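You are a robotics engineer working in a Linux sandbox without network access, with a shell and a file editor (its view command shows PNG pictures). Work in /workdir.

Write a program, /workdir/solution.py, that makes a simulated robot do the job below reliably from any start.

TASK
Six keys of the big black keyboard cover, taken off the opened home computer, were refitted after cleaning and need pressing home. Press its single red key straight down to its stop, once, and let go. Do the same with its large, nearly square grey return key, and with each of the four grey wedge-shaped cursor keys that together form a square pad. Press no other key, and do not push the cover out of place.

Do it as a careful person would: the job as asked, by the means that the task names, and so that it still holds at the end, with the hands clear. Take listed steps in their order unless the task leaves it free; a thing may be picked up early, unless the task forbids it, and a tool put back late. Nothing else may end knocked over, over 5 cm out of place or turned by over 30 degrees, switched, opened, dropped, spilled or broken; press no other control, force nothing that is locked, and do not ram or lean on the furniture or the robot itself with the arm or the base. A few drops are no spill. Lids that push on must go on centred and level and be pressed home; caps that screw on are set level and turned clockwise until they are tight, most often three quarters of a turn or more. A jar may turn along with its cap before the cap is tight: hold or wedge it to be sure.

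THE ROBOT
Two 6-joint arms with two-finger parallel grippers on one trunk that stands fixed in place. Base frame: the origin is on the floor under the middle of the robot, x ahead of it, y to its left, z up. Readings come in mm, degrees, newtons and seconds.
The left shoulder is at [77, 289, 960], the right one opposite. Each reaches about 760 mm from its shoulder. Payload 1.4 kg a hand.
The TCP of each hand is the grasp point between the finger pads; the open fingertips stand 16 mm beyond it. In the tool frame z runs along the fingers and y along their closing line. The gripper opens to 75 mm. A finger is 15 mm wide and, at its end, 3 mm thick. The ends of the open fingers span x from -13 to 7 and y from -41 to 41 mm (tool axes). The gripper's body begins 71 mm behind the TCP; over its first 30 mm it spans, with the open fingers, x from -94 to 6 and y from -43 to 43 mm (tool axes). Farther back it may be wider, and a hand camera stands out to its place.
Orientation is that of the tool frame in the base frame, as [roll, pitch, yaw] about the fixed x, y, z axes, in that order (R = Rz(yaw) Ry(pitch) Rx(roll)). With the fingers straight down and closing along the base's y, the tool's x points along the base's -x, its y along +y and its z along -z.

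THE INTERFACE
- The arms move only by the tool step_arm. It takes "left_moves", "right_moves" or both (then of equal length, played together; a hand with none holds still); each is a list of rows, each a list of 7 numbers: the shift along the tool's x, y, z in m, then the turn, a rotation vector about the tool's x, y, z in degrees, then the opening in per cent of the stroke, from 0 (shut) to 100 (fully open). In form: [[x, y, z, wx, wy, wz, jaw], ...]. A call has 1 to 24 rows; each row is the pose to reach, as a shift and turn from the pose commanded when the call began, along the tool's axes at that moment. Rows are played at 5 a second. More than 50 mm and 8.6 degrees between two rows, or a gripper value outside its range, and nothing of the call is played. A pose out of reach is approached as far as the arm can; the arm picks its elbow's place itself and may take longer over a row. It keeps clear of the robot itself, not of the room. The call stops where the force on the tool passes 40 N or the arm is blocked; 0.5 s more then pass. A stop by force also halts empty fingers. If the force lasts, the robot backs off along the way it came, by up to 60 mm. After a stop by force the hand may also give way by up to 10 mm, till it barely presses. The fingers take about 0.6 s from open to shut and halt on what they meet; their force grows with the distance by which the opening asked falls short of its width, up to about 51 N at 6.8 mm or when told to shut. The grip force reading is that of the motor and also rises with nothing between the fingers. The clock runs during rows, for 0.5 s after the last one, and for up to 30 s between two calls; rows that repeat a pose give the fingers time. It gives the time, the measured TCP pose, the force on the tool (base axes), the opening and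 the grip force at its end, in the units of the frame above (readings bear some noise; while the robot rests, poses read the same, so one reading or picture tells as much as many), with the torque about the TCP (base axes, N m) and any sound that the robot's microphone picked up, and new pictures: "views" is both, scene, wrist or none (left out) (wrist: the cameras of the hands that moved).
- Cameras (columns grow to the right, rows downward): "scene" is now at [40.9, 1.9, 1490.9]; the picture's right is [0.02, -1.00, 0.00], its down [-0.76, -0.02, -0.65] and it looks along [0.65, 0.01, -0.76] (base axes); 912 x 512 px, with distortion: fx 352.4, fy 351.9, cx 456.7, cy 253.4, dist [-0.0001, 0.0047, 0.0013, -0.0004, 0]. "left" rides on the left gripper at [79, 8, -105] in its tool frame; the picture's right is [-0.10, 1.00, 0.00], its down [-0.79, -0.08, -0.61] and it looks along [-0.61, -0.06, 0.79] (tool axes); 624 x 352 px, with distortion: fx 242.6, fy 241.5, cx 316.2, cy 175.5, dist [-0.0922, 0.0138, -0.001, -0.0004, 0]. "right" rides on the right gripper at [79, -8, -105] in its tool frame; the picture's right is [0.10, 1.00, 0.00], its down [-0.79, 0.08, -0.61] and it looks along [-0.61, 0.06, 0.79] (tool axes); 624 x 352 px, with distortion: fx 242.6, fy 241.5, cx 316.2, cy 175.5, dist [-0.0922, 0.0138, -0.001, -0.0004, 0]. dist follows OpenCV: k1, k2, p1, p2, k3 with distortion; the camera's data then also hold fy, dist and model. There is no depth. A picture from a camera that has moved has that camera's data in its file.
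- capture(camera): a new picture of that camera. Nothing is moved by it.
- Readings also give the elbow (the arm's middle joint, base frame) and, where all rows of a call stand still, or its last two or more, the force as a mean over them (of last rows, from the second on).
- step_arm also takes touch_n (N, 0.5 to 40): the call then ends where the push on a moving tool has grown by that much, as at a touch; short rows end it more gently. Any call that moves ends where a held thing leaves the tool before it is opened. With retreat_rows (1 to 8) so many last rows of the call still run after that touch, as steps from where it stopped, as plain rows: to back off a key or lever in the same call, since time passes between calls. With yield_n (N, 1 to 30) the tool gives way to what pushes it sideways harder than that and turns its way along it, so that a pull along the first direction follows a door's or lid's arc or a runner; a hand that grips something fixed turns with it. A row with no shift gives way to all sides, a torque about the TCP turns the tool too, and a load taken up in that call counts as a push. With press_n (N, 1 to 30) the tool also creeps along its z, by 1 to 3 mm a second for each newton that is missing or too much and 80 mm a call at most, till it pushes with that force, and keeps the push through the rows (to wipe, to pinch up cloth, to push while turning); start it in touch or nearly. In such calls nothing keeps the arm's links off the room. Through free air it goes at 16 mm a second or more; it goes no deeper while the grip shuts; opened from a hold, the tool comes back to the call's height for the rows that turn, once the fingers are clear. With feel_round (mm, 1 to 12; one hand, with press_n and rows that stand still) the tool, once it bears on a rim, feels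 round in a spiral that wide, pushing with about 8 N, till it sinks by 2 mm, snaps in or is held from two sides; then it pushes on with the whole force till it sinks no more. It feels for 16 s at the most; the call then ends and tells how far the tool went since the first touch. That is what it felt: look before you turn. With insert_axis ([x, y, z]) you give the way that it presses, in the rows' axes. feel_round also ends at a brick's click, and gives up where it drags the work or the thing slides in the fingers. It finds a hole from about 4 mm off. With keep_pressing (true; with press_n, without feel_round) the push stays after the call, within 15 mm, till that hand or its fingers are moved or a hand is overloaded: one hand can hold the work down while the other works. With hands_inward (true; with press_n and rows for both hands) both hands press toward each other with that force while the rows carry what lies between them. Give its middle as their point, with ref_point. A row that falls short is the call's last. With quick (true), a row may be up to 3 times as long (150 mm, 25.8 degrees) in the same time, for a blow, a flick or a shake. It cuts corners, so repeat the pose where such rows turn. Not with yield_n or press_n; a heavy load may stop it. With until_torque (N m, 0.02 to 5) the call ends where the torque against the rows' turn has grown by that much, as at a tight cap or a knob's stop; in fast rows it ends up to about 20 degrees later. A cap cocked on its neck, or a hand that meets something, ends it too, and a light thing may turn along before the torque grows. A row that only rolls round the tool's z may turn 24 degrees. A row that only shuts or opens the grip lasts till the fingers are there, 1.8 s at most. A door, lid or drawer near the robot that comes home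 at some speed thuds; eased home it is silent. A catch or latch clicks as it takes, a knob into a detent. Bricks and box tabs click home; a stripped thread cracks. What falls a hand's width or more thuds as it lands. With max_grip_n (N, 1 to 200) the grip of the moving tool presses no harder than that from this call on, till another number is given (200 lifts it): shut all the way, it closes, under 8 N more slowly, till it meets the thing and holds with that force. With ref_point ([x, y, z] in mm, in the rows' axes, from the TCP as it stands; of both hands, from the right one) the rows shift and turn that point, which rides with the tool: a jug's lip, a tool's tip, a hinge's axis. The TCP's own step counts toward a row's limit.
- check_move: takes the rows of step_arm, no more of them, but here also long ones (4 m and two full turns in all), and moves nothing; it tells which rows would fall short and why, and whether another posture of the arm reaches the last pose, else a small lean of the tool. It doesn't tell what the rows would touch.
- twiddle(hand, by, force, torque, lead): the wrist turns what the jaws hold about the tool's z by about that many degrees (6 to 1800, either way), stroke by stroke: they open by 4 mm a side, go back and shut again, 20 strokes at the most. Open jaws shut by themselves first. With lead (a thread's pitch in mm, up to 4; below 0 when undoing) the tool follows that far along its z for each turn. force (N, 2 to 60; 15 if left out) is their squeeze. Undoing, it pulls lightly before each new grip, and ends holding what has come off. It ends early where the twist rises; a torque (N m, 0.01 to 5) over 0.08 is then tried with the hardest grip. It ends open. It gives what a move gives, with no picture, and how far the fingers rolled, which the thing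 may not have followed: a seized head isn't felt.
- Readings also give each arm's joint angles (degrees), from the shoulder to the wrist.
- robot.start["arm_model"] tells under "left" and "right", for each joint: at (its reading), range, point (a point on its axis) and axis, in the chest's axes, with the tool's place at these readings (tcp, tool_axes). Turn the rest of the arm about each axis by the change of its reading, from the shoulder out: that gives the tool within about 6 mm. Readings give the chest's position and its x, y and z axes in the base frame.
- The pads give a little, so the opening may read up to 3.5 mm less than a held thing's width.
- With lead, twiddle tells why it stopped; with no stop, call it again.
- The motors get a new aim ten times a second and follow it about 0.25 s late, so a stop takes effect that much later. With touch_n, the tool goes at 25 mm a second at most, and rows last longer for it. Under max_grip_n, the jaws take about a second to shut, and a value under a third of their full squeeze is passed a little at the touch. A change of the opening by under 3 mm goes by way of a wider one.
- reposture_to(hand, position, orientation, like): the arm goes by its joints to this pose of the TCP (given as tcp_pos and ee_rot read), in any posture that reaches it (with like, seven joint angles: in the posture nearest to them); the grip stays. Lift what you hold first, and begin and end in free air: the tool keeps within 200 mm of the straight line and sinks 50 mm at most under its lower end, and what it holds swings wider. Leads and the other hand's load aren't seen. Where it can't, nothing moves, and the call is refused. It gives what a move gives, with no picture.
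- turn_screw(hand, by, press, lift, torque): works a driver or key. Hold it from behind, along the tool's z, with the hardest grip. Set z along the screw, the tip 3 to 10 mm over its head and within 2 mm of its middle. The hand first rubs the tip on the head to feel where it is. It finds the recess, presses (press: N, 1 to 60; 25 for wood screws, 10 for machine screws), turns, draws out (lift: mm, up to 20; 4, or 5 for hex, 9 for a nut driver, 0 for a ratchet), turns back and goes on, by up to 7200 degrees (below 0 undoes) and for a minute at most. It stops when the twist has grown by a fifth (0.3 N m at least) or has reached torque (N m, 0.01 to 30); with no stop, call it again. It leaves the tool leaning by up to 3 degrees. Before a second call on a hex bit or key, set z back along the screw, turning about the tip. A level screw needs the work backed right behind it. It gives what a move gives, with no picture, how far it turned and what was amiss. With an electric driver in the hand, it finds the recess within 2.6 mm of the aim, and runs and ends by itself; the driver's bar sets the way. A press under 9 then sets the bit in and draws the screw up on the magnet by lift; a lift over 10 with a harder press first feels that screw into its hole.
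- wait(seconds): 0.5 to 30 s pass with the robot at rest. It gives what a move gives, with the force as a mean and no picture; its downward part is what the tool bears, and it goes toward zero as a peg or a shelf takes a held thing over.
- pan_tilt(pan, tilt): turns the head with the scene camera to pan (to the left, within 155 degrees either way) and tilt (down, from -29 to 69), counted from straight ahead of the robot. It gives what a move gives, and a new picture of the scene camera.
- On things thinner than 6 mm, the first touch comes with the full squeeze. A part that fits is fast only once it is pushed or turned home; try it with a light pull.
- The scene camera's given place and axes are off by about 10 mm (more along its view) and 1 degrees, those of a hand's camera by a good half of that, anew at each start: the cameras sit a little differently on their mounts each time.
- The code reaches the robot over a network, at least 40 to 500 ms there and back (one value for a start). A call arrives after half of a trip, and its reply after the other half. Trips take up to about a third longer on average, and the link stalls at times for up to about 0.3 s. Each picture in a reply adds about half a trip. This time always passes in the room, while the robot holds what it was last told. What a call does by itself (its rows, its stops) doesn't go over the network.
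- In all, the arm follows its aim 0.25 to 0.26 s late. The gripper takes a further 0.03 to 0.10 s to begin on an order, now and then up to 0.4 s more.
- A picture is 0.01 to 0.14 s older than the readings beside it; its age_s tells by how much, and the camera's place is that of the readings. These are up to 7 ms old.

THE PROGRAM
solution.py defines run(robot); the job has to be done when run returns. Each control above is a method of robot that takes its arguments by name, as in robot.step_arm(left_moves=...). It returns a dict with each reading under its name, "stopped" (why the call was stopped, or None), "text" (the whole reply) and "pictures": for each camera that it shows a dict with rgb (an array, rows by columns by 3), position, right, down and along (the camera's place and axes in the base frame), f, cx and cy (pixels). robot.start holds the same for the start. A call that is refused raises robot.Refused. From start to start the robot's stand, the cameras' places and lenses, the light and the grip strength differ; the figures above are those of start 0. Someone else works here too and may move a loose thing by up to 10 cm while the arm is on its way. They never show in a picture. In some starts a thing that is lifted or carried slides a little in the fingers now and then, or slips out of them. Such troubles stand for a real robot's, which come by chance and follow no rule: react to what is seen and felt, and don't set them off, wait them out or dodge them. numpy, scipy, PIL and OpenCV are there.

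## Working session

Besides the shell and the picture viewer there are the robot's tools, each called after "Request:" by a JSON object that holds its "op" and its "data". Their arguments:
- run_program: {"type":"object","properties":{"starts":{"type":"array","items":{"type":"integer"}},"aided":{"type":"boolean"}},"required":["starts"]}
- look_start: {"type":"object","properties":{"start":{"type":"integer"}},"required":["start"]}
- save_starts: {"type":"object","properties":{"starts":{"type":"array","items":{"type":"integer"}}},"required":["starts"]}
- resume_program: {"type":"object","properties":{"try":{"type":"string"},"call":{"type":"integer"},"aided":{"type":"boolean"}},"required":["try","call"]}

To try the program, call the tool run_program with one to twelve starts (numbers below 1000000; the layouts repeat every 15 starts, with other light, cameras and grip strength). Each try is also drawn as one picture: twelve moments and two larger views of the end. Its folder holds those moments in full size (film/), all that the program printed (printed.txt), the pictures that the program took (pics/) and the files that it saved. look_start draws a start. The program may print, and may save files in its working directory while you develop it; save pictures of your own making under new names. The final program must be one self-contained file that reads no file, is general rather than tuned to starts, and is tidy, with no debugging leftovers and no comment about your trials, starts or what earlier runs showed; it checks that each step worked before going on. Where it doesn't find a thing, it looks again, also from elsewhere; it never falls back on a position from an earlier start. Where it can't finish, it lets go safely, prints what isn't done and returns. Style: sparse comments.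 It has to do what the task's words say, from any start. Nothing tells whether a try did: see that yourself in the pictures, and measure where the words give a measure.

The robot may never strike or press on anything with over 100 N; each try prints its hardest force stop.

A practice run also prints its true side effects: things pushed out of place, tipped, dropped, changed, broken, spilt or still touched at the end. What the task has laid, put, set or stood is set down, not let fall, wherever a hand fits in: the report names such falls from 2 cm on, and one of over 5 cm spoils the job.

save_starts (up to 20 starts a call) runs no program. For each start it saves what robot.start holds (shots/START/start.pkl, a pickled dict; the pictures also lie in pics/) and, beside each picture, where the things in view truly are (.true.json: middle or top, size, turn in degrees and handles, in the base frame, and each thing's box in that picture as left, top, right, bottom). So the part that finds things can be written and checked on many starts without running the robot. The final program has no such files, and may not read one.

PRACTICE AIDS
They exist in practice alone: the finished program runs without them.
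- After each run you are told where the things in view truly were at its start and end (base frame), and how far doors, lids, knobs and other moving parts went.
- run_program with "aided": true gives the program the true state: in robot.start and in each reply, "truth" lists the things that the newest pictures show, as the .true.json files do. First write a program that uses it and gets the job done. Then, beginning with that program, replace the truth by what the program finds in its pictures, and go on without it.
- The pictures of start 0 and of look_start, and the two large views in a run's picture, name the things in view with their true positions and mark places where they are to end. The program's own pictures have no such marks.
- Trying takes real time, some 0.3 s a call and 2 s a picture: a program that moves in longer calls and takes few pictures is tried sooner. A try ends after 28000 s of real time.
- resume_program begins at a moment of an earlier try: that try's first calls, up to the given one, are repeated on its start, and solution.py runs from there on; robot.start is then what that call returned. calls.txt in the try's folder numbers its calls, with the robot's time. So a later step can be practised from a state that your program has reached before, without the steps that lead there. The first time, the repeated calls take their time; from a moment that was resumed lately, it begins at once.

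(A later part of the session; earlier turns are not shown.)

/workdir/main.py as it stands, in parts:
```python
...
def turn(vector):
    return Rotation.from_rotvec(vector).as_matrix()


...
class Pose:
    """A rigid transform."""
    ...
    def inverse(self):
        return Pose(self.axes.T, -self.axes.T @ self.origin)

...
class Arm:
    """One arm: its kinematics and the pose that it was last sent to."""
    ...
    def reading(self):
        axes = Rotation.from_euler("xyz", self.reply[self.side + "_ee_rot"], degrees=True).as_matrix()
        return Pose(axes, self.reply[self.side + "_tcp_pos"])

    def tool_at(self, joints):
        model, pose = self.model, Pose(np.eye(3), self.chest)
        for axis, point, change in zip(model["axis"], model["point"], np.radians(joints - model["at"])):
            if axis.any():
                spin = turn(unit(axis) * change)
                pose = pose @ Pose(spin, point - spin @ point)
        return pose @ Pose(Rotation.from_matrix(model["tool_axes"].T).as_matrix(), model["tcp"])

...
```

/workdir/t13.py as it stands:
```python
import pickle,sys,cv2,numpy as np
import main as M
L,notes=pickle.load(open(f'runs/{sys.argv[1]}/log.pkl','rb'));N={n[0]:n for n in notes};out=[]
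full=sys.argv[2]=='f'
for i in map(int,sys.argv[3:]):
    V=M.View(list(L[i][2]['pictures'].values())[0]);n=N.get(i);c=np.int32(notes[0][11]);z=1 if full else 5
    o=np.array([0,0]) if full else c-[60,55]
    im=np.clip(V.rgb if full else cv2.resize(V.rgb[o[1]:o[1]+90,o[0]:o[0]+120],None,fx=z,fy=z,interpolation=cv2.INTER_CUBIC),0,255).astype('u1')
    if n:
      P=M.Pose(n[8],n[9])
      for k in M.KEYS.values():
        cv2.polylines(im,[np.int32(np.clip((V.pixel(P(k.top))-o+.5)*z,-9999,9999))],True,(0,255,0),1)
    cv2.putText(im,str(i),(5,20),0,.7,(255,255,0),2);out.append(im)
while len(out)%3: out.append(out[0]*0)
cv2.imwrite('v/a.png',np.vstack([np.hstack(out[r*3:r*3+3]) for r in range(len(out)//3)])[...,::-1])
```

```bash
cd /workdir && cat runs/010_start*/trace.txt && python -c "
import pickle
L,N=pickle.load(open('runs/010_start0/log.pkl','rb'))
print(L[-1][0],L[-1][1]);print(L[-1][2]['text']);print(L[-2][2]['text'])
"; python t13.py 010_start0 f 8 9 10 11 12 13 14 
```

```text
8 red r tip [ 31.9 -59.9  96.4] lag [ 0.7 -0.5  6.5] F [-4.5 -7.3  1.3] [60.6 38.8 53.9 89.4] key -1.75 m 0.89 [667.5  -3.3 806.2] 
9 red r tip [ 1.7 -1.8 49.6] lag [0.6 0.8 8. ] F [-2.4 -5.4  2. ] [ 65.2  41.7  38.6 103.8] key 1.50 m 0.85 [668.3  -1.1 810.3] 
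10 red r tip [ 1.3 -2.  23.1] lag [ 0.2 -1.3  4.5] F [ -4.1 -10.3   2.6] [ 68.8  40.   37.  104.3] key 2.00 m 0.84 [667.1   0.2 810.3] 
11 red r tip [ 1.  -1.5 13.1] lag [ 0.7 -1.6  4.4] F [-4.2 -9.8  2.9] [ 70.3  39.3  36.3 104.5] key 1.25 m 0.83 [667.1   0.9 810.6] 
12 red r tip [ 2.5  5.7 -0.7] lag [ 3.7  7.2 17.2] F [2.6 5.1 2.2] [ 73.   37.8  33.3 104.7] key 3.25 m 0.81 [666.4   1.3 810. ] 
13 red r tip [ 2.8  6.2 -0.7] lag [ 4.   8.7 20.1] F [2.1 2.9 3.7] [ 73.   37.9  33.  104.7] key 3.25 m 0.81 [666.3   1.5 810.1] 
8 red r tip [  7.9 -36.7  89.1] lag [1.4 1.4 7. ] F [-2.  -9.5  1.2] [ 61.2  37.9  52.  101.2] key -2.00 m 0.86 [618.1  84.5 816.6] 
9 red r tip [ 4.3  2.6 52.7] lag [0.7 1.9 6.9] F [-1.1 -6.6  2.4] [ 70.7  28.9  44.7 104.5] key 0.75 m 0.84 [615.2  87.2 815.7] 
10 red r tip [ 1.   2.5 29.8] lag [ 1.   3.3 10.9] F [0.6 1.4 1.7] [ 72.1  31.3  40.8 104.8] key 1.00 m 0.82 [613.9  86.9 815.4] 
11 red r tip [ 0.7  0.2 16.9] lag [1.9 1.5 7.8] F [-0.5 -5.   2.2] [ 73.3  31.8  39.5 104.8] key 0.75 m 0.79 [613.9  86.5 815.2] 
12 red r tip [ 0.9  4.  -1.2] lag [ 2.1  8.  16.9] F [1.8 6.8 2.5] [ 76.7  29.4  37.5 105. ] key 3.25 m 0.78 [613.3  86.7 814.9] 
13 red r tip [ 0.8  4.  -1.2] lag [ 2.   9.1 19.7] F [2.1 7.7 3. ] [ 76.2  30.6  36.6 105. ] key 3.25 m 0.78 [613.2  86.7 814.5] 
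8 red r tip [ 26.9 -43.8 101.5] lag [3.1 0.9 7.3] F [0.8 0.6 1. ] [59.6 36.5 60.2 87.3] key -2.00 m 0.88 [613.5  31.4 806. ] 
9 red r tip [ 0.7 -2.4 51.1] lag [ 1.5 -1.2  4.9] F [ -3.6 -11.2   1.8] [ 69.4  29.3  54.6 101. ] key 1.25 m 0.87 [615.   31.5 804.9] 
10 red r tip [-0.1 -1.3 24. ] lag [ 2.5 -1.5  5. ] F [-2.  -7.5  2.2] [ 72.   30.1  50.9 101.2] key 1.00 m 0.85 [616.   30.7 805. ] 
11 red r tip [-1.9 -0.2 14.6] lag [ 1.  -1.1  5.9] F [-2.  -7.2  2. ] [ 73.5  29.3  50.3 101.4] key 1.00 m 0.85 [616.4  30.3 805. ] 
12 red r tip [ 0.   3.  -1.5] lag [ 1.8  4.9 16.2] F [1.2 2.7 3.9] [ 75.7  28.8  47.5 101.4] key 2.75 m 0.80 [617.2  29.8 804.2] 
13 red r tip [ 0.   3.  -1.5] lag [ 1.7  5.9 18.9] F [1.  3.1 5.1] [ 75.7  29.1  47.3 101.4] key 2.75 m 0.80 [617.2  30.  803.9] 
step_arm {'right_moves': [[0.001560884245642444, 0.005019581380391898, -0.0056518556109501576, 0.0, 0.0, 0.0, 0], [0.003121768491284888, 0.010039162760783796, -0.011303711221900315, 0.0, 0.0, 0.0, 0], [0.0046826527369273315, 0.015058744141175693, -0.01695556683285047, 0.0, 0.0, 0.0, 0], [0.006243536982569776, 0.020078325521567592, -0.02260742244380063, 0.0, 0.0, 0.0, 0], [0.00780442122821222, 0.02509790690195949, -0.028259278054750786, 0.0, 0.0, 0.0, 0], [0.009365305473854663, 0.030117488282351387, -0.03391113366570094, 0.0, 0.0, 0.0, 0], [0.010926189719497107, 0.035137069662743284, -0.039562989276651105, 0.0, 0.0, 0.0, 0], [0.012487073965139551, 0.040156651043135184, -0.04521484488760126, 0.0, 0.0, 0.0, 0], [0.012487073965139551, 0.040156651043135184, -0.04521484488760126, 0.0, 0.0, 0.0, 0], [0.012487073965139551, 0.040156651043135184, -0.04521484488760126, 0.0, 0.0, 0.0, 0]], 'views': 'wrist'}
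clock: 53.0
left_tcp_pos: [271.6, 452.2, 1019.2]
left_ee_rot: [179.6, 0.0, -179.8]
left_ft_force: [1.4, 0.3, 0.9]
left_moment: [0.07, 0.0, 0.02]
left_gripper_width: 75.1
left_grasp_force: 0.1
left_joint angles: [-30.6, 5.9, 0.0, 89.4, 84.4, 90.3, -30.5]
left_elbow: [101.2, 324.0, 1223.5]
right_tcp_pos: [668.5, -4.0, 857.7]
right_ee_rot: [146.1, -9.6, 100.6]
right_ft_force: [-1.8, -1.0, 0.0]
right_moment: [0.05, -0.03, 0.07]
right_gripper_width: 0.0
right_grasp_force: 38.7
right_joint angles: [22.0, 78.4, 0.0, 17.7, 48.9, 88.5, 104.8]
right_elbow: [319.2, -196.4, 1009.5]
right hand out of reach, approached as far as the arm can: row 8 (row 8: the arm is stretched; short by 7.0 mm and 0.0 degrees)
right joints allow a turn about the tool's z of: [10.0, 0.0]
chest position: [-0.1, -0.0, 960.1]
chest axes: [[1.0, 0.0, 0.0], [0.0, 1.0, 0.0], [0.0, 0.0, 1.0]]
head pan, tilt: [0.0, 51.9]
clock: 49.2
left_tcp_pos: [271.5, 452.3, 1019.0]
left_ee_rot: [179.6, 0.0, -179.8]
left_ft_force: [1.3, 0.2, 0.7]
left_mean force: [1.5, 0.94, 0.61]
left_moment: [0.08, 0.04, 0.01]
left_gripper_width: 75.1
left_grasp_force: 0.1
left_joint angles: [-30.6, 5.9, 0.0, 89.4, 84.4, 90.3, -30.5]
left_elbow: [101.2, 324.0, 1223.5]
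right_tcp_pos: [666.3, -5.3, 818.8]
right_ee_rot: [145.1, -9.9, 100.8]
right_ft_force: [2.2, -0.2, 3.4]
right_mean force: [2.8, 0.25, 4.3]
right_moment: [-0.07, 0.13, 0.06]
right_gripper_width: 0.0
right_grasp_force: 39.6
right_joint angles: [21.9, 73.0, 0.0, 37.9, 33.0, 88.4, 104.7]
right_elbow: [312.7, -197.1, 1037.0]
right joints allow a turn about the tool's z of: [10.0, -20.0]
chest position: [-0.2, -0.0, 960.1]
chest axes: [[1.0, 0.0, 0.0001], [0.0, 1.0, 0.0], [-0.0001, 0.0, 1.0]]
head pan, tilt: [0.0, 51.9]
```

View /workdir/v/a.png

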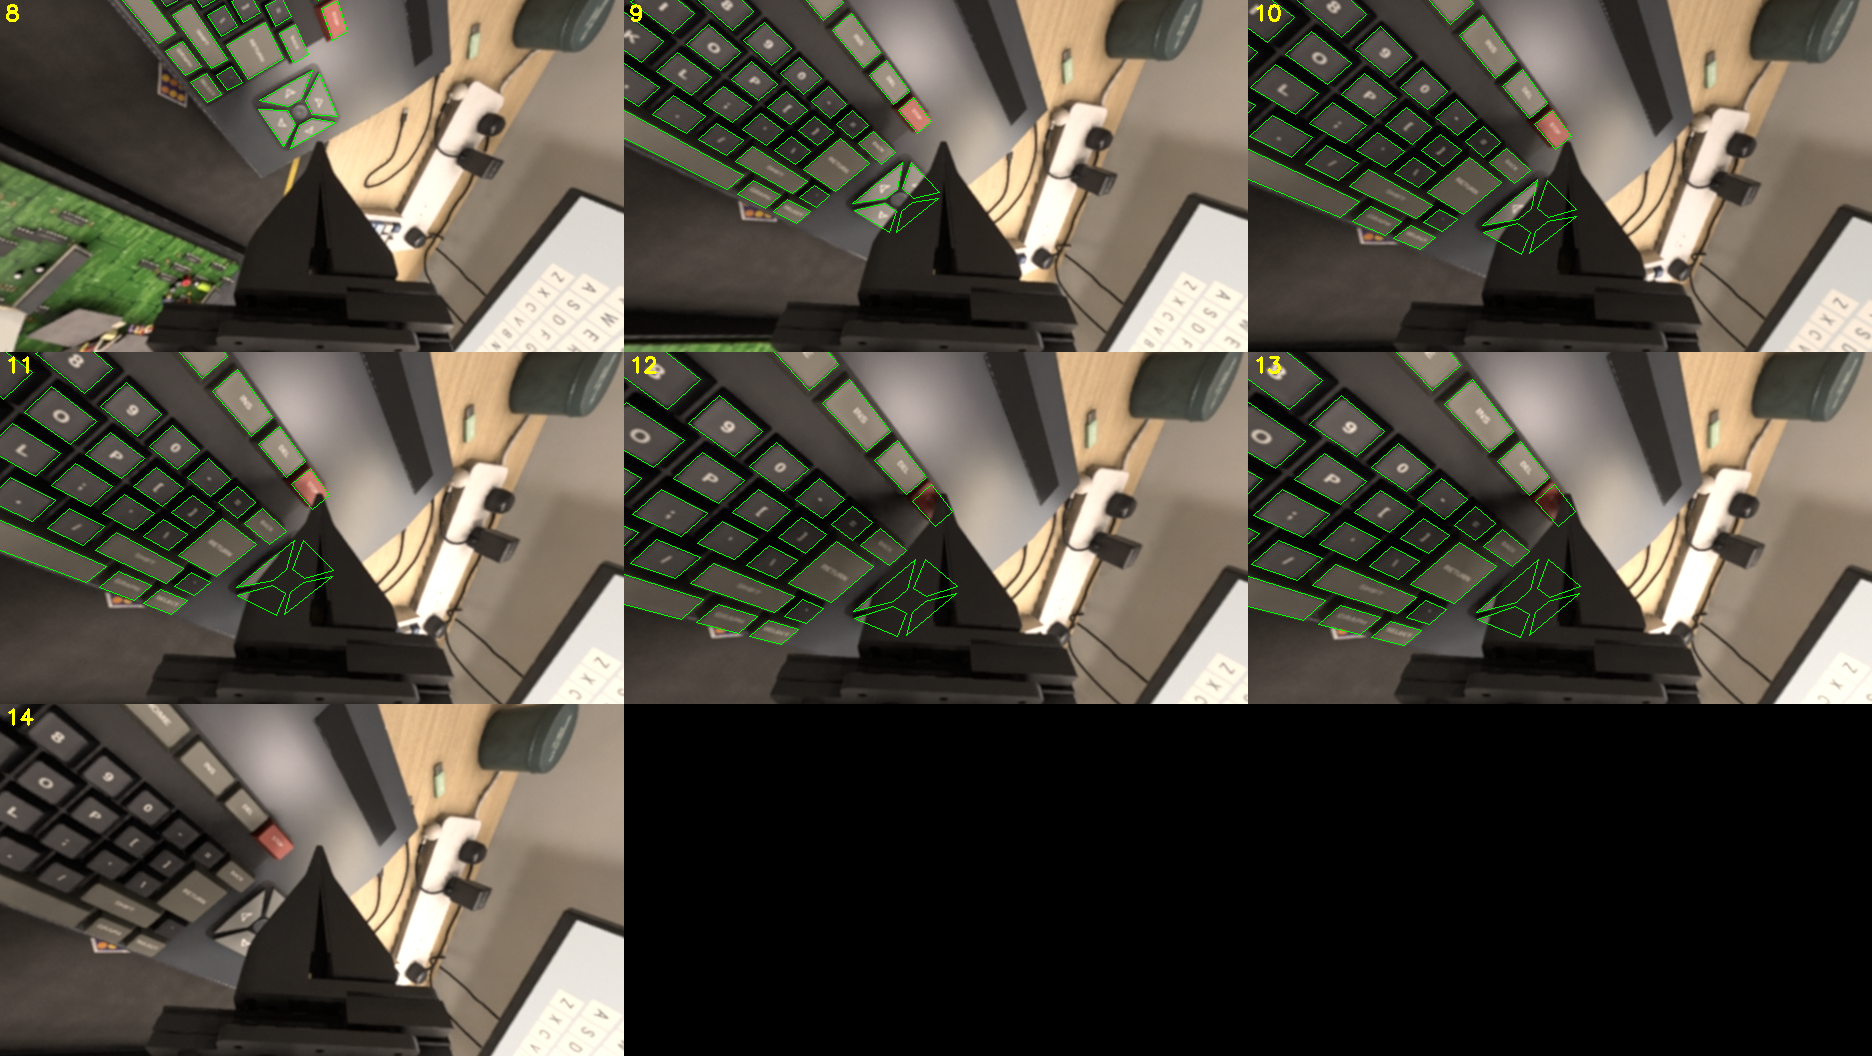

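```bash
cd /workdir && cat > t18.py <<'E'
import pickle,sys,numpy as np,types
import main as M
from scipy.spatial.transform import Rotation as Ro
from scipy.optimize import least_squares
np.set_printoptions(precision=2,suppress=True,linewidth=220)
def replay(run):
    L,notes=pickle.load(open(f'runs/{run}/log.pkl','rb'));N={n[0]:n for n in notes}
    rb=types.SimpleNamespace(start=L[0][2]);arms={s:M.Arm(rb,s) for s in('left','right')};out=[]
    for i,(fn,kw,r) in enumerate(L):
        if fn=='reposture_to':
            a=arms[kw['hand']];a.aim=M.Pose(Ro.from_euler('xyz',kw['orientation'],degrees=True).as_matrix(),kw['position']);path=[a.aim]
        elif fn=='step_arm':
            s='left' if 'left_moves' in kw else 'right';a=arms[s]
            path=[a.aim@M.Pose(M.turn(np.radians(w[3:6])),np.array(w[:3])*1000) for w in kw[s+'_moves']];a.aim=path[-1]
        else: continue
        a.reply=r;q=np.array(r[a.side+'_joint angles']);rd=a.reading();m=a.tool_at(q);fix=m.inverse()@rd
        def ik(P,q0):
            def err(f):
                t=a.tool_at(np.insert(f,2,0))@fix
                return np.r_[t.origin-P.origin,200*Ro.from_matrix(t.axes@P.axes.T).as_rotvec()]
            return least_squares(err,q0).x
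        q6=np.delete(q,2);qc=ik(a.aim,q6)
        out.append(dict(i=i,fn=fn,side=a.side,q=q6,qc=qc,note=N.get(i),fix=fix,arm=a,aim=a.aim,rd=rd,r=r,short='out of reach' in r['text']))
    return out
if __name__=='__main__':
  for run in sys.argv[1:]:
    last=None
    for o in replay(run):
        if o['side']=='right' or o['note']:
            n=o['note']
            print(o['i'],o['fn'][:4],'dqc',o['qc']-(last['qc'] if last else 0),'e',o['q']-o['qc'],'fix %.1f'%np.linalg.norm(o['fix'].origin),(n[1],np.round(n[3],1)) if n else '',o['short'] or '')
            last=o
E
python t18.py 010_start0 010_start1 010_start2 009_start2
```

```text
2 repo dqc [-30.58   5.63  89.55  84.85  89.95 -30.48] e [ 0.08  0.37 -0.05 -0.35  0.45  0.08] fix 0.2  
4 repo dqc [ 45.54  -5.66  10.42 -94.82   0.12  30.51] e [-0.06  0.33 -0.17 -0.53  0.13 -0.33] fix 0.6  
5 step dqc [ 0.03  0.07 -0.06 -0.01 -0.07  0.01] e [ 0.01  0.26 -0.11 -0.52  0.1  -0.34] fix 0.4  
6 step dqc [ 0.09 -0.06  0.12 -0.04  0.09 -0.03] e [ 0.02  0.32 -0.23 -0.08  0.11 -0.  ] fix 0.5  
7 repo dqc [ -1.56  53.03 -61.99  69.99  -7.37  93.27] e [ 0.27 -1.    0.86 -0.77  0.38 -0.17] fix 0.2  
8 step dqc [ 1.08  8.44  0.42 -6.42  0.77 -4.07] e [-0.2  -0.84  0.34  0.35 -0.28  0.2 ] fix 0.6 ('red', array([ 31.9, -59.9,  96.4])) 
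9 step dqc [  6.7    4.49   3.51 -15.71   4.69  15.1 ] e [-0.1  -0.73 -0.27  0.76 -0.17 -0.5 ] fix 0.9 ('red', array([ 1.7, -1.8, 49.6])) 
10 step dqc [ 0.31  3.57 -2.27 -1.48  0.26  0.28] e [-0.11 -0.7   0.3   0.64 -0.13 -0.27] fix 0.8 ('red', array([ 1.3, -2. , 23.1])) 
11 step dqc [ 0.16  1.6  -0.92 -0.58  0.04  0.25] e [-0.17 -0.8   0.52  0.51 -0.17 -0.32] fix 0.6 ('red', array([ 1. , -1.5, 13.1])) 
12 step dqc [ 0.27  3.08 -0.01 -3.15  0.15  0.15] e [-0.15 -1.18 -0.97  0.66 -0.21 -0.27] fix 0.5 ('red', array([ 2.5,  5.7, -0.7])) 
13 step dqc [-0.02  0.09  0.5  -0.58  0.02 -0.08] e [-0.13 -1.27 -1.37  0.94 -0.23 -0.2 ] fix 0.6 ('red', array([ 2.8,  6.2, -0.7])) 
14 step dqc [  0.11   5.96 -25.5   19.17   0.04   0.23] e [-0.14 -1.82  3.93 -2.33 -0.18 -0.33] fix 0.6  True
2 repo dqc [-30.58   5.62  89.57  84.81  90.03 -30.48] e [-0.02  0.48 -0.37 -0.21  0.17 -0.02] fix 0.4  
4 repo dqc [ 45.55  -5.57  10.47 -94.88  -0.05  30.48] e [ 0.02  0.35 -0.44  0.06  0.23 -0.5 ] fix 0.6  
5 step dqc [ 0.03 -0.02 -0.    0.01  0.03  0.  ] e [ 0.09  0.36 -0.44  0.05  0.19 -0.5 ] fix 0.5  
6 step dqc [-0.05  0.03 -0.05 -0.07 -0.05 -0.  ] e [ 0.14  0.33 -0.29  0.02  0.24 -0.3 ] fix 0.5  
7 repo dqc [ 12.69  53.2  -62.23  68.43  -4.4  103.87] e [-0.05 -1.07  1.74 -1.31  0.34 -0.17] fix 0.4  
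8 step dqc [ 0.67  8.75 -0.14 -6.35  0.58 -2.98] e [-0.22 -0.82  0.29  0.04 -0.33  0.31] fix 0.5 ('red', array([  7.9, -36.7,  89.1])) 
9 step dqc [ 2.07  9.61 -9.28 -6.97  2.04  3.98] e [-0.09 -0.93  0.57 -0.29 -0.08 -0.38] fix 0.7 ('red', array([ 4.3,  2.6, 52.7])) 
10 step dqc [ 0.49  1.36  3.35 -4.7   0.32  0.48] e [-0.17 -0.88 -0.38  0.5  -0.29 -0.55] fix 0.3 ('red', array([ 1. ,  2.5, 29.8])) 
11 step dqc [ 0.21  1.03  0.27 -1.28  0.1   0.02] e [-0.28 -0.71 -0.15  0.48 -0.4  -0.57] fix 0.8 ('red', array([ 0.7,  0.2, 16.9])) 
12 step dqc [ 0.07  3.26 -0.38 -2.88 -0.    0.19] e [-0.25 -0.57 -2.17  1.36 -0.4  -0.56] fix 0.6 ('red', array([ 0.9,  4. , -1.2])) 
13 step dqc [ 0.02 -0.1   0.91 -0.8   0.1   0.03] e [-0.26 -0.98 -1.88  1.26 -0.49 -0.59] fix 0.6 ('red', array([ 0.8,  4. , -1.2])) 
14 step dqc [  0.17   2.85 -18.73  14.5    0.15   0.25] e [-0.33  0.87  3.25 -3.14 -0.64 -0.84] fix 0.6  True
2 repo dqc [-30.58   5.51  89.66  84.78  89.99 -30.58] e [ 0.18  0.59 -0.56 -0.38  0.61  0.38] fix 0.3  
4 repo dqc [ 45.56  -5.43  10.23 -94.81  -0.1   30.56] e [-0.08  0.52 -0.69  0.23 -0.69 -0.08] fix 0.6  
5 step dqc [ 0.11  0.02 -0.05  0.14  0.21  0.01] e [-0.09  0.5  -0.64  0.19 -0.9  -0.09] fix 0.6  
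6 step dqc [-0.05 -0.02  0.07 -0.07 -0.05 -0.04] e [-0.04  0.42 -0.31  0.26 -0.75 -0.15] fix 0.4  
7 repo dqc [  5.75  50.94 -62.32  75.2   -5.14  91.77] e [-0.2  -1.12  1.51 -0.74  0.39 -0.12] fix 0.8  
8 step dqc [ 0.78  8.8  -0.09 -5.8   0.55 -4.62] e [-0.38 -0.22 -1.    0.75 -0.16  0.2 ] fix 0.7 ('red', array([ 26.9, -43.8, 101.5])) 
9 step dqc [ 3.71  9.46 -6.67 -6.6  -1.44 14.13] e [-0.09  0.12 -1.53  1.75  0.48 -0.23] fix 0.5 ('red', array([ 0.7, -2.4, 51.1])) 
10 step dqc [ 0.43  3.27 -0.64 -2.74  0.16  0.34] e [-0.22 -0.55 -0.09  0.79  0.32 -0.38] fix 0.9 ('red', array([-0.1, -1.3, 24. ])) 
11 step dqc [ 0.1   1.83 -1.26 -0.45  0.09  0.15] e [-0.12 -0.88  0.37  0.64  0.24 -0.33] fix 0.6 ('red', array([-1.9, -0.2, 14.6])) 
12 step dqc [ 0.    2.04  1.88 -4.02  0.07 -0.01] e [-0.12 -0.71 -2.01  1.85  0.17 -0.32] fix 0.9 ('red', array([ 0. ,  3. , -1.5])) 
13 step dqc [-0.01 -0.18  1.31 -1.03 -0.01 -0.01] e [-0.11 -0.53 -3.02  2.68  0.17 -0.31] fix 0.7 ('red', array([ 0. ,  3. , -1.5])) 
14 step dqc [  0.14   2.83 -18.37  14.07   0.1    0.65] e [-0.25  0.53  3.75 -3.58 -0.03 -0.86] fix 0.5  True
2 repo dqc [-30.58   5.51  89.66  84.78  89.99 -30.58] e [ 0.18  0.59 -0.56 -0.38  0.61  0.38] fix 0.3  
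4 repo dqc [ 45.58  -5.36  10.22 -94.75   0.02  30.56] e [-0.1   0.35 -0.38 -0.03 -0.51 -0.19] fix 0.7  
5 step dqc [-0.02 -0.08 -0.   -0.01  0.08 -0.  ] e [-0.08  0.34 -0.37 -0.03 -0.59 -0.18] fix 0.7  
6 step dqc [ 0.02  0.   -0.04  0.02  0.02  0.  ] e [-0.    0.33 -0.33 -0.05 -0.21 -0.19] fix 0.8  
7 repo dqc [  10.63   50.32  -62.4    65.39   -3.59 -105.04] e [-0.13 -0.98  0.96 -0.54  0.38  0.05] fix 0.7  
8 step dqc [ 0.57  8.74 -0.04 -4.89  0.22  0.06] e [-0.3  -0.52 -0.    0.25  0.06  0.09] fix 1.0 ('red', array([ 79.2, -10.5, 121.8])) 
9 step dqc [  7.55  -6.85  33.17 -34.73   0.62   2.7 ] e [-0.15  0.73 -0.37  0.48 -0.16 -0.11] fix 0.4 ('red', array([-0.2, -3.1, 42.7])) 
10 step dqc [ 0.26  3.68  0.12 -3.8   0.17  0.21] e [-0.2  -0.85 -0.09  0.49 -0.33 -0.22] fix 0.6 ('red', array([-0.4,  0.4, 27.9])) 
11 step dqc [ 0.03  1.59 -0.47 -1.03  0.03  0.06] e [-0.24 -0.64  0.27  0.52 -0.36 -0.28] fix 0.2 ('red', array([-0.6, -3.1, 12.9])) 
12 step dqc [-0.02  0.91 -1.19  0.17  0.01 -0.02] e [-0.22 -0.66  0.46  0.25 -0.37 -0.26] fix 0.7 ('red', array([-0.2, -1.2,  9.2])) 
13 step dqc [ 0.08  3.2  -0.22 -3.    0.07  0.06] e [-0.1  -1.56 -0.12  0.44  0.16 -0.22] fix 0.8 ('red', array([ 0.6,  3.2, -1.9])) 
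14 step dqc [ 0.08  0.29  0.27 -0.54 -0.04  0.13] e [-0.08 -1.65 -0.39  0.38  0.3  -0.26] fix 0.8 ('red', array([ 0.9,  4.6, -2. ])) 
15 step dqc [-0.09 -3.88 -7.12 10.97  0.11 -0.1 ] e [-0.1   0.73  1.23 -0.89  0.3  -0.26] fix 1.2 ('red', array([ 0.7,  8.1, 21.4])) 
16 step dqc [-1.1  -9.97 10.62 13.86 -1.18  0.44] e [ 0.3   1.1  -0.28 -0.05  0.38 -0.2 ] fix 0.9 ('return', array([-3.1, -0.7, 37.8])) 
17 step dqc [-0.23  2.52  1.99 -4.48 -0.06 -0.18] e [ 0.43 -0.51 -0.97  0.92  0.44  0.08] fix 0.7 ('return', array([-1.1,  1.9, 28.4])) 
18 step dqc [-0.06  1.36  0.25 -1.5  -0.05 -0.05] e [ 0.29 -0.67 -0.52  0.73  0.49  0.13] fix 0.6 ('return', array([ 1.1, -1.1, 16.7])) 
19 step dqc [ 0.3   3.42  0.11 -3.65  0.14  0.34] e [ 0.1  -1.79 -0.53  2.08  0.35 -0.02] fix 0.5 ('return', array([ 1.5, -3.3, -1.4])) 
20 step dqc [ 0.05  0.25  0.32 -0.56  0.05 -0.04] e [ 0.15 -2.04 -0.75  2.44  0.4   0.12] fix 0.5 ('return', array([ 1.5, -3.4, -1.4])) 
21 step dqc [-0.05 -3.42 -7.96 11.46 -0.13 -0.1 ] e [ 0.1   0.98  0.61 -0.32  0.43  0.12] fix 0.7 ('return', array([ 2.1,  4.8, 22.8])) 
22 step dqc [ -5.2    0.35   4.1  -14.79   0.21  -0.56] e [ 0.19  0.33 -1.09  0.77  0.22  0.18] fix 0.7 ('cursor up', array([-2.7,  3.2, 43.9])) 
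23 step dqc [-0.16  2.44  1.18 -3.6  -0.09 -0.19] e [ 0.36 -0.81 -0.46  0.57  0.31  0.37] fix 0.7 ('cursor up', array([-1.8,  0.2, 28.6])) 
24 step dqc [ 0.01  1.67 -0.77 -1.02 -0.01 -0.07] e [ 0.35 -0.78  0.31  0.59  0.32  0.44] fix 0.9 ('cursor up', array([-1.6, -4.2, 13.4])) 
25 step dqc [-0.06  1.27 -1.89  0.74 -0.02  0.08] e [ 0.32 -0.84  0.8  -0.05  0.33  0.37] fix 0.5 ('cursor up', array([ 0.1, -1.5,  9.7])) 
26 step dqc [ 0.17  3.15 -0.06 -3.16  0.02  0.18] e [ 0.15 -1.49 -0.54  0.91  0.32  0.18] fix 0.5 ('cursor up', array([ 2.6,  3.7, -2.2])) 
27 step dqc [ 0.06  0.27  0.14 -0.39  0.02 -0.07] e [ 0.19 -1.76 -0.48  0.7   0.4   0.25] fix 0.8 ('cursor up', array([ 3.1,  4.5, -2. ])) 
28 step dqc [-0.06 -3.86 -6.82 10.63  0.04  0.11] e [ 0.15  1.    0.54 -0.33  0.36  0.14] fix 0.5 ('cursor up', array([ 3. ,  8. , 21.3])) 
29 step dqc [-2.46 -5.76  8.46 -0.24  0.32  0.14] e [ 0.2   1.06 -0.52 -0.08 -0.16 -0.1 ] fix 0.8 ('cursor right', array([-2.8,  1.2, 36.8])) 
30 step dqc [-0.14  2.24  2.11 -4.43 -0.11 -0.14] e [ 0.24 -0.58 -1.03  1.14 -0.05  0.03] fix 0.7 ('cursor right', array([-0.9,  0.1, 29. ])) 
31 step dqc [ 0.09  1.8  -0.76 -0.95  0.05  0.04] e [ 0.15 -0.87 -0.17  0.99 -0.1  -0.01] fix 0.7 ('cursor right', array([ 0.2, -3. , 17.3])) 
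32 step dqc [ 0.1   1.21 -1.44  0.34 -0.    0.1 ] e [ 0.05 -0.68  0.27  0.65 -0.09 -0.11] fix 0.5 ('cursor right', array([ 0.9, -2.8, 10. ])) 
33 step dqc [ 0.22  0.61 -0.59 -0.12  0.13  0.28] e [-0.07 -0.68  0.16  0.78 -0.22 -0.29] fix 0.4 ('cursor right', array([ 1.5, -1.6,  7.3])) 
34 step dqc [ 0.39  2.78 -0.15 -2.6   0.22  0.22] e [-0.16 -1.57 -0.89  1.88 -0.04 -0.11] fix 0.5 ('cursor right', array([ 4.5,  1.9, -0.1])) 
35 step dqc [ 0.02  0.32  0.39 -0.65  0.01 -0.05] e [-0.07 -1.69 -0.98  1.33  0.25 -0.15] fix 0.9 ('cursor right', array([5.6, 3.9, 0.4])) 
36 step dqc [-0.12 -3.97 -7.27 11.21 -0.02  0.02] e [-0.06  1.29  0.19 -0.58  0.26 -0.17] fix 0.6 ('cursor right', array([ 4.2,  9.7, 21.2])) 
37 step dqc [ 1.   -6.92  7.98  5.1  -0.07 -0.03] e [-0.26  1.01 -0.39 -0.49 -0.07 -0.24] fix 0.5 ('cursor down', array([ 4.5,  1.3, 41.4])) 
38 step dqc [ 0.65  1.97  3.38 -5.39  0.41  0.55] e [-0.21 -0.87 -0.37  0.4  -0.38 -0.19] fix 0.3 ('cursor down', array([-2.2,  0.3, 29.8])) 
39 step dqc [-0.14  1.96 -1.04 -0.92 -0.13 -0.13] e [-0.07 -0.73  0.57  0.12 -0.24 -0.06] fix 0.5 ('cursor down', array([-3. , -4.2, 11. ])) 
40 step dqc [-0.17  0.99 -1.58  0.59 -0.02 -0.16] e [-0.   -0.62  0.65 -0.37 -0.22  0.1 ] fix 0.3 ('cursor down', array([-1.3,  0.2,  9.5])) 
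41 step dqc [-0.06  2.85  0.76 -3.71 -0.05 -0.05] e [ 0.06 -1.97 -0.21  1.93 -0.17  0.15] fix 0.9 ('cursor down', array([-0.8, -1.4, -1.8])) 
42 step dqc [ 0.02  0.32  0.19 -0.39 -0.01 -0.03] e [ 0.04 -2.19 -0.4   2.22 -0.07  0.18] fix 0.6 ('cursor down', array([-0.8, -1.5, -1.8])) 
43 step dqc [ 0.   -3.71 -7.35 11.04  0.02  0.02] e [ 0.04  0.93  1.06 -0.82 -0.08  0.16] fix 0.5 ('cursor down', array([-0.2,  6.5, 20.1])) 
44 step dqc [ 1.78 -4.07  5.94 -4.82 -1.   -0.51] e [-0.14  1.29 -0.68  0.7   0.52  0.37] fix 0.9 ('cursor left', array([ 5.5, -5.5, 37.1])) 
45 step dqc [ 0.9   3.12  0.64 -3.79  0.45  0.73] e [-0.24 -0.63 -0.42  0.59  0.07 -0.06] fix 0.8 ('cursor left', array([-0.1,  2. , 27.9])) 
46 step dqc [ 0.13  1.22  0.45 -1.57  0.07  0.11] e [-0.27 -0.74 -0.37  0.36 -0.   -0.07] fix 0.7 ('cursor left', array([-0.4,  1.4, 17.5])) 
47 step dqc [ 0.17  3.39  0.36 -3.64  0.17  0.18] e [-0.25 -1.63 -0.53  1.51  0.03 -0.06] fix 0.6 ('cursor left', array([-1.2, -0.8, -2. ])) 
48 step dqc [-0.01  0.19  0.4  -0.68 -0.06 -0.1 ] e [-0.23 -1.82 -0.93  2.09  0.09  0.04] fix 0.6 ('cursor left', array([-1.2, -0.8, -2. ])) 
49 step dqc [-0.09 -3.81 -7.28 11.   -0.02 -0.09] e [-0.14  0.89  0.86 -0.61  0.31  0.14] fix 0.8 ('cursor left', array([-1. ,  4.9, 22.3])) 
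50 step dqc [  0.15 -13.12   0.25  12.77   0.11   0.28] e [-0.19  0.81 -0.1  -0.68  0.19 -0.04] fix 1.1  
51 repo dqc [-60.71 -35.51  22.6   44.51   2.89  70.04] e [ 0.12  0.72 -0.59 -0.19  0.31  0.12] fix 0.7  
```

```bash
cd /workdir && cat > t19.py <<'E'
from t18 import *
import os
rows=[]
for run in ['009_start0','009_start1','009_start2','010_start0','010_start1','010_start2']:
    T=[];E=[]
    for o in replay(run):
        if not o['note'] or o['short']: continue
        a=o['arm'];s=o['side'];q=o['q'];r=o['r']
        t0=a.tool_at(np.insert(q,2,0));J=[]
        for j in range(6):
            d=q.copy();d[j]+=0.01;t=a.tool_at(np.insert(d,2,0))
            J.append(np.r_[(t.origin-t0.origin)/1000,Ro.from_matrix(t.axes@t0.axes.T).as_rotvec()]/np.radians(0.01))
        J=np.array(J).T
        tau=J.T@np.r_[r[s+'_mean force'],r[s+'_moment']]
        e=np.linalg.solve(J,np.r_[(o['rd'].origin-o['aim'].origin)/1000,Ro.from_matrix(o['rd'].axes@o['aim'].axes.T).as_rotvec()])
        T.append(tau);E.append(e)
    T=np.array(T);E=np.array(E);rows.append((T,E))
    print(run,len(T))
    for j in range(6):
        p=np.polyfit(E[:,j],T[:,j],1);print('  j',j,'K %.1f off %.2f r %.2f'%(p[0],p[1],np.corrcoef(E[:,j],T[:,j])[0,1]),'e pct',np.degrees(np.percentile(E[:,j],[0,25,50,75,100])))
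E
python t19.py
```

```text
009_start0 47
  j 0 K 84.5 off -0.02 r 0.67 e pct [-0.26 -0.17 -0.1   0.1   0.32]
  j 1 K 59.8 off -0.14 r 0.84 e pct [-1.77 -1.12 -0.79  0.27  1.39]
  j 2 K 102.7 off 0.28 r 0.82 e pct [-1.09 -0.58 -0.25  0.27  0.59]
  j 3 K -19.1 off 0.16 r -0.21 e pct [-0.74  0.    0.31  0.54  1.25]
  j 4 K 3.0 off 0.10 r 0.08 e pct [-0.49 -0.18  0.01  0.15  0.65]
  j 5 K 3.6 off 0.00 r 0.10 e pct [-0.45 -0.21 -0.15 -0.02  0.4 ]
009_start1 53
  j 0 K 47.4 off -0.07 r 0.42 e pct [-0.3  -0.14 -0.09  0.05  0.31]
  j 1 K 59.1 off -0.06 r 0.79 e pct [-1.75 -1.03 -0.7   0.83  1.3 ]
  j 2 K 93.1 off 0.30 r 0.77 e pct [-0.98 -0.7  -0.23  0.32  1.35]
  j 3 K -12.6 off 0.19 r -0.14 e pct [-0.6   0.03  0.42  0.67  1.34]
  j 4 K 0.4 off 0.08 r 0.01 e pct [-0.3   0.    0.12  0.26  0.42]
  j 5 K 17.7 off 0.03 r 0.48 e pct [-0.43 -0.25 -0.15  0.16  0.48]
009_start2 42
  j 0 K 58.3 off -0.07 r 0.76 e pct [-0.3  -0.15 -0.03  0.15  0.43]
  j 1 K 69.4 off -0.05 r 0.82 e pct [-2.1  -1.47 -0.68  0.64  1.33]
  j 2 K 90.2 off 0.36 r 0.77 e pct [-1.14 -0.65 -0.4   0.26  1.15]
  j 3 K -6.5 off 0.27 r -0.12 e pct [-0.86  0.    0.56  0.96  2.52]
  j 4 K -7.2 off 0.09 r -0.27 e pct [-0.38 -0.1   0.08  0.32  0.52]
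  j 5 K 4.0 off 0.02 r 0.09 e pct [-0.29 -0.17 -0.01  0.14  0.44]
010_start0 6
  j 0 K -235.2 off -0.61 r -0.37 e pct [-0.2  -0.17 -0.14 -0.12 -0.1 ]
  j 1 K 649.5 off 9.08 r 0.92 e pct [-1.05 -0.97 -0.8  -0.72 -0.68]
  j 2 K 126.3 off 1.31 r 0.97 e pct [-1.8  -1.04 -0.03  0.29  0.49]
  j 3 K -266.5 off 4.13 r -0.78 e pct [0.37 0.56 0.72 0.8  1.14]
  j 4 K -70.7 off -0.37 r -0.41 e pct [-0.28 -0.23 -0.2  -0.17 -0.13]
  j 5 K -1.9 off -0.17 r -0.03 e pct [-0.49 -0.31 -0.27 -0.21  0.2 ]
010_start1 6
  j 0 K 188.0 off 0.45 r 0.47 e pct [-0.28 -0.26 -0.23 -0.18 -0.09]
  j 1 K -348.8 off -5.38 r -0.64 e pct [-0.88 -0.8  -0.73 -0.67 -0.29]
  j 2 K 81.1 off 0.75 r 0.94 e pct [-2.72 -2.   -0.39  0.13  0.49]
  j 3 K -109.7 off 1.37 r -0.92 e pct [-0.25  0.17  0.55  1.31  1.63]
  j 4 K -45.8 off -0.27 r -0.61 e pct [-0.5  -0.4  -0.37 -0.31 -0.08]
  j 5 K -28.7 off -0.23 r -0.62 e pct [-0.58 -0.57 -0.55 -0.42  0.31]
010_start2 6
  j 0 K 40.4 off -0.10 r 0.21 e pct [-0.38 -0.2  -0.12 -0.11 -0.09]
  j 1 K -19.3 off -0.92 r -0.06 e pct [-0.84 -0.5  -0.31 -0.14  0.18]
  j 2 K 54.1 off 1.44 r 0.76 e pct [-3.83 -2.33 -1.37 -0.37  0.3 ]
  j 3 K -45.4 off 1.83 r -0.52 e pct [0.67 0.8  1.31 2.05 3.09]
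  j 4 K -20.3 off 0.03 r -0.71 e pct [-0.16  0.16  0.2   0.3   0.48]
  j 5 K 20.8 off -0.02 r 0.27 e pct [-0.38 -0.33 -0.32 -0.25  0.2 ]
```

```bash
cd /workdir && cat > t20.py <<'E'
from t18 import *
def jac(a,q):
    t0=a.tool_at(np.insert(q,2,0));J=[]
    for j in range(6):
        d=q.copy();d[j]+=0.01;t=a.tool_at(np.insert(d,2,0))
        J.append(np.r_[(t.origin-t0.origin)/1000,Ro.from_matrix(t.axes@t0.axes.T).as_rotvec()]/np.radians(0.01))
    return np.array(J).T
if __name__=='__main__':
  for run in sys.argv[1:]:
    last=None
    for o in replay(run):
        if not o['note'] or o['short']: last=o;continue
        a=o['arm'];s=o['side'];q=o['q'];r=o['r'];J=jac(a,q)
        tau=J.T@np.r_[r[s+'_mean force'],r[s+'_moment']]
        e=np.degrees(np.linalg.solve(J,np.r_[(o['rd'].origin-o['aim'].origin)/1000,Ro.from_matrix(o['rd'].axes@o['aim'].axes.T).as_rotvec()]))
        print(o['i'],o['note'][1][-5:],'h %5.1f'%o['note'][3][2],'dq',(q-last['q'])[1:4],'e',e[1:4],'tau',tau[1:4],'F',r[s+'_mean force'],r[s+'_moment']);last=o
E
python t20.py 009_start2 010_start2 010_start0
```

```text
8 red h 121.8 dq [ 9.2 -1.  -4.1] e [-0.5  -0.03  0.27] tau [1.05 2.02 2.01] F [-7.98, -4.48, -1.28] [-0.04, 0.02, -0.07]
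9 red h  42.7 dq [ -5.6  32.8 -34.5] e [ 0.74 -0.39  0.49] tau [-0.18 -1.23 -0.9 ] F [5.18, 2.65, -0.65] [-0.02, 0.01, 0.02]
10 red h  27.9 dq [ 2.1  0.4 -3.8] e [-0.83 -0.13  0.5 ] tau [-0.78  0.07  0.25] F [-1.91, -2.26, 1.92] [-0.03, 0.07, 0.02]
11 red h  12.9 dq [ 1.8 -0.1 -1. ] e [-0.64  0.26  0.53] tau [0.08 1.59 1.16] F [-6.45, -4.66, 1.64] [-0.03, 0.02, 0.07]
12 red h   9.2 dq [ 0.9 -1.  -0.1] e [-0.65  0.45  0.25] tau [0.35 1.8  1.27] F [-6.72, -4.73, 1.3] [-0.01, 0.05, 0.04]
13 red h  -1.9 dq [ 2.3 -0.8 -2.8] e [-1.5  -0.23  0.49] tau [-2.15 -0.32  0.22] F [-4.57, -2.87, 4.89] [-0.05, 0.12, 0.09]
14 red h  -2.0 dq [ 0.2  0.  -0.6] e [-1.56 -0.53  0.44] tau [-2.67 -1.34 -0.43] F [-1.41, -1.08, 4.81] [-0.03, 0.09, 0.09]
15 red h  21.4 dq [-1.5 -5.5  9.7] e [ 0.78  1.15 -0.86] tau [1.85 1.   0.31] F [1.04, 0.16, -3.21] [-0.03, -0.08, -0.02]
16 eturn h  37.8 dq [-9.6  9.1 14.7] e [ 1.12 -0.32 -0.04] tau [ 0.36 -0.46 -0.55] F [2.42, 1.96, -1.4] [-0.01, -0.07, 0.01]
17 eturn h  28.4 dq [ 0.9  1.3 -3.5] e [-0.48 -1.02  0.94] tau [-0.75 -0.01  0.27] F [-2.0, -0.77, 1.94] [-0.07, 0.03, -0.02]
18 eturn h  16.7 dq [ 1.2  0.7 -1.7] e [-0.65 -0.55  0.74] tau [-0.7   0.02  0.26] F [-1.8, -0.9, 1.86] [-0.05, 0.04, -0.03]
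19 eturn h  -1.4 dq [ 2.3  0.1 -2.3] e [-1.72 -0.66  2.14] tau [-2.93 -1.36 -0.18] F [-1.69, -0.87, 5.99] [0.01, 0.16, 0.06]
20 eturn h  -1.4 dq [ 0.   0.1 -0.2] e [-1.94 -0.93  2.52] tau [-3.38 -1.74 -0.36] F [-1.27, -0.71, 6.65] [-0.02, 0.13, 0.11]
21 eturn h  22.8 dq [-0.4 -6.6  8.7] e [ 1.03  0.54 -0.29] tau [1.53 1.02 0.34] F [-0.09, -0.62, -2.72] [-0.02, -0.08, 0.04]
22 or up h  43.9 dq [ -0.3   2.4 -13.7] e [ 0.34 -1.1   0.78] tau [-0.81 -1.2  -0.73] F [3.04, 1.68, 0.77] [-0.04, 0.03, -0.02]
23 or up h  28.6 dq [ 1.3  1.8 -3.8] e [-0.78 -0.51  0.59] tau [-1.15 -0.84 -0.36] F [0.16, 0.9, 1.84] [0.0, 0.04, -0.01]
24 or up h  13.4 dq [ 1.7  0.  -1. ] e [-0.77  0.29  0.6 ] tau [-0.27  0.54  0.51] F [-3.25, -1.23, 1.39] [-0.02, 0.07, -0.07]
25 or up h   9.7 dq [ 1.2 -1.4  0.1] e [-0.84  0.78 -0.04] tau [0.44 1.83 1.29] F [-7.28, -3.12, 1.18] [0.0, -0.01, -0.02]
26 or up h  -2.2 dq [ 2.5 -1.4 -2.2] e [-1.42 -0.66  0.96] tau [-2.25 -0.43  0.21] F [-4.62, -1.78, 5.11] [0.04, 0.14, 0.04]
27 or up h  -2.0 dq [ 0.   0.2 -0.6] e [-1.66 -0.65  0.78] tau [-2.86 -1.43 -0.42] F [-1.55, -0.86, 5.26] [-0.04, 0.08, 0.01]
28 or up h  21.3 dq [-1.1 -5.8  9.6] e [ 1.05  0.46 -0.3 ] tau [1.99 1.71 0.84] F [-2.41, -0.83, -2.78] [0.0, -0.06, -0.02]
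29 right h  36.8 dq [-5.7  7.4  0. ] e [ 1.08 -0.55 -0.07] tau [-0.17 -1.98 -1.59] F [8.06, 4.27, -1.68] [0.01, -0.05, 0.0]
30 right h  29.0 dq [ 0.6  1.6 -3.2] e [-0.55 -1.08  1.16] tau [-1.13 -0.34  0.02] F [-2.07, -0.1, 2.32] [-0.01, -0.01, -0.03]
31 right h  17.3 dq [ 1.5  0.1 -1.1] e [-0.86 -0.2   1.  ] tau [-0.41  0.73  0.71] F [-4.49, -1.52, 1.98] [-0.01, 0.09, 0.0]
32 right h  10.0 dq [ 1.4 -1.   0. ] e [-0.67  0.26  0.66] tau [0.31 1.9  1.42] F [-7.65, -3.26, 1.69] [-0.03, 0.04, 0.01]
33 right h   7.3 dq [ 0.6 -0.7  0. ] e [-0.68  0.15  0.79] tau [0.32 1.59 1.17] F [-6.36, -2.66, 1.27] [-0.03, 0.0, 0.08]
34 right h  -0.1 dq [ 1.9 -1.2 -1.5] e [-1.49 -1.03  1.94] tau [-2.15 -0.34  0.3 ] F [-4.12, -2.66, 5.06] [-0.01, 0.11, 0.1]
35 right h   0.4 dq [ 0.2  0.3 -1.2] e [-1.59 -1.14  1.39] tau [-2.4  -0.74  0.04] F [-3.17, -1.84, 5.15] [-0.01, 0.12, 0.05]
36 right h  21.2 dq [-1.  -6.1  9.3] e [ 1.33  0.11 -0.55] tau [1.5  0.91 0.3 ] F [-0.01, 0.11, -2.58] [-0.03, -0.08, -0.02]
37  down h  41.4 dq [-7.2  7.4  5.2] e [ 1.02 -0.42 -0.47] tau [-0.36 -2.03 -1.66] F [7.82, 3.21, -1.28] [-0.01, -0.07, 0.02]
38  down h  29.8 dq [ 0.1  3.4 -4.5] e [-0.84 -0.41  0.41] tau [-1.31 -0.8  -0.24] F [0.1, -0.41, 2.43] [-0.02, 0.04, 0.02]
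39  down h  11.0 dq [ 2.1 -0.1 -1.2] e [-0.72  0.56  0.12] tau [0.38 1.67 1.29] F [-5.72, -3.1, 1.22] [-0.02, 0.08, 0.01]
40  down h   9.5 dq [ 1.1 -1.5  0.1] e [-0.61  0.64 -0.37] tau [0.66 1.99 1.44] F [-6.68, -3.29, 0.85] [0.03, 0.01, 0.01]
41  down h  -1.8 dq [ 1.5 -0.1 -1.4] e [-1.9  -0.34  2.  ] tau [-2.49 -0.83  0.09] F [-2.69, -1.67, 5.48] [0.02, 0.14, 0.08]
42  down h  -1.8 dq [ 0.1  0.  -0.1] e [-2.1  -0.57  2.3 ] tau [-3.16 -1.07  0.1 ] F [-3.55, -1.52, 6.93] [0.0, 0.18, 0.06]
43  down h  20.1 dq [-0.6 -5.9  8. ] e [ 0.98  0.97 -0.79] tau [1.7  1.09 0.35] F [-0.38, 0.19, -3.02] [0.03, -0.06, -0.01]
44  left h  37.1 dq [-3.7  4.2 -3.3] e [ 1.32 -0.73  0.72] tau [ 0.08 -1.72 -1.49] F [7.63, 3.76, -1.95] [-0.01, 0.0, -0.03]
45  left h  27.9 dq [ 1.2  0.9 -3.9] e [-0.61 -0.45  0.6 ] tau [-0.56  0.5   0.58] F [-3.3, -2.49, 1.93] [-0.03, 0.0, 0.02]
46  left h  17.5 dq [ 1.1  0.5 -1.8] e [-0.72 -0.4   0.37] tau [-1.3  -0.83 -0.29] F [0.29, -0.34, 2.28] [-0.05, 0.01, 0.05]
47  left h  -2.0 dq [ 2.5  0.2 -2.5] e [-1.57 -0.64  1.56] tau [-2.71 -1.   -0.04] F [-2.63, -1.69, 5.71] [-0.01, 0.12, 0.11]
48  left h  -2.0 dq [ 0.   0.  -0.1] e [-1.72 -1.1   2.16] tau [-2.9  -0.82  0.15] F [-3.69, -2.69, 6.44] [0.01, 0.14, 0.07]
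49  left h  22.3 dq [-1.1 -5.5  8.3] e [ 0.94  0.78 -0.58] tau [1.81 1.41 0.61] F [-1.13, -1.02, -2.87] [0.0, -0.08, 0.03]
8 red h 101.5 dq [ 9.7 -2.6 -4.3] e [-0.18 -1.08  0.79] tau [-0.57 -0.44 -0.21] F [0.88, -0.29, 1.02] [0.03, 0.06, -0.02]
9 red h  51.1 dq [ 9.8 -7.2 -5.6] e [ 0.18 -1.66  1.81] tau [1.24 2.31 2.54] F [-10.5, -5.64, -0.14] [-0.04, 0.05, -0.02]
10 red h  24.0 dq [ 2.6  0.8 -3.7] e [-0.53 -0.13  0.81] tau [0.43 1.3  1.58] F [-6.82, -4.22, 0.87] [-0.04, 0.02, 0.05]
11 red h  14.6 dq [ 1.5 -0.8 -0.6] e [-0.84  0.3   0.67] tau [0.55 1.32 1.54] F [-6.59, -3.98, 0.76] [-0.05, 0.03, 0.03]
12 red h  -1.5 dq [ 2.2 -0.5 -2.8] e [-0.44 -2.55  2.12] tau [-2.85 -1.91 -0.83] F [2.38, 0.45, 4.26] [-0.16, 0.09, -0.07]
13 red h  -1.5 dq [ 0.   0.3 -0.2] e [-0.12 -3.83  3.09] tau [-3.66 -2.4  -0.99] F [2.44, 0.59, 5.55] [-0.24, 0.07, -0.07]
8 red h  96.4 dq [ 8.6 -0.1 -5.3] e [-0.83  0.3   0.37] tau [0.77 1.82 1.92] F [-8.33, -2.34, -0.29] [0.0, 0.08, -0.03]
9 red h  49.6 dq [  4.6   2.9 -15.3] e [-0.7  -0.33  0.79] tau [0.1  0.98 1.1 ] F [-5.68, -2.47, 0.81] [-0.04, 0.02, 0.03]
10 red h  23.1 dq [ 3.6 -1.7 -1.6] e [-0.68  0.27  0.65] tau [1.18 2.34 2.17] F [-10.29, -4.85, 0.33] [0.0, 0.05, 0.07]
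11 red h  13.1 dq [ 1.5 -0.7 -0.7] e [-0.78  0.49  0.53] tau [0.91 2.08 1.99] F [-10.1, -4.43, 0.76] [0.0, -0.02, 0.05]
12 red h  -0.7 dq [ 2.7 -1.5 -3. ] e [-1.02 -1.27  0.81] tau [-2.78 -2.36 -1.38] F [4.98, 1.62, 3.27] [-0.11, 0.05, -0.01]
13 red h  -0.7 dq [ 0.   0.1 -0.3] e [-1.05 -1.8   1.14] tau [-3.04 -2.16 -1.  ] F [2.8, 0.25, 4.3] [-0.07, 0.13, 0.06]
```

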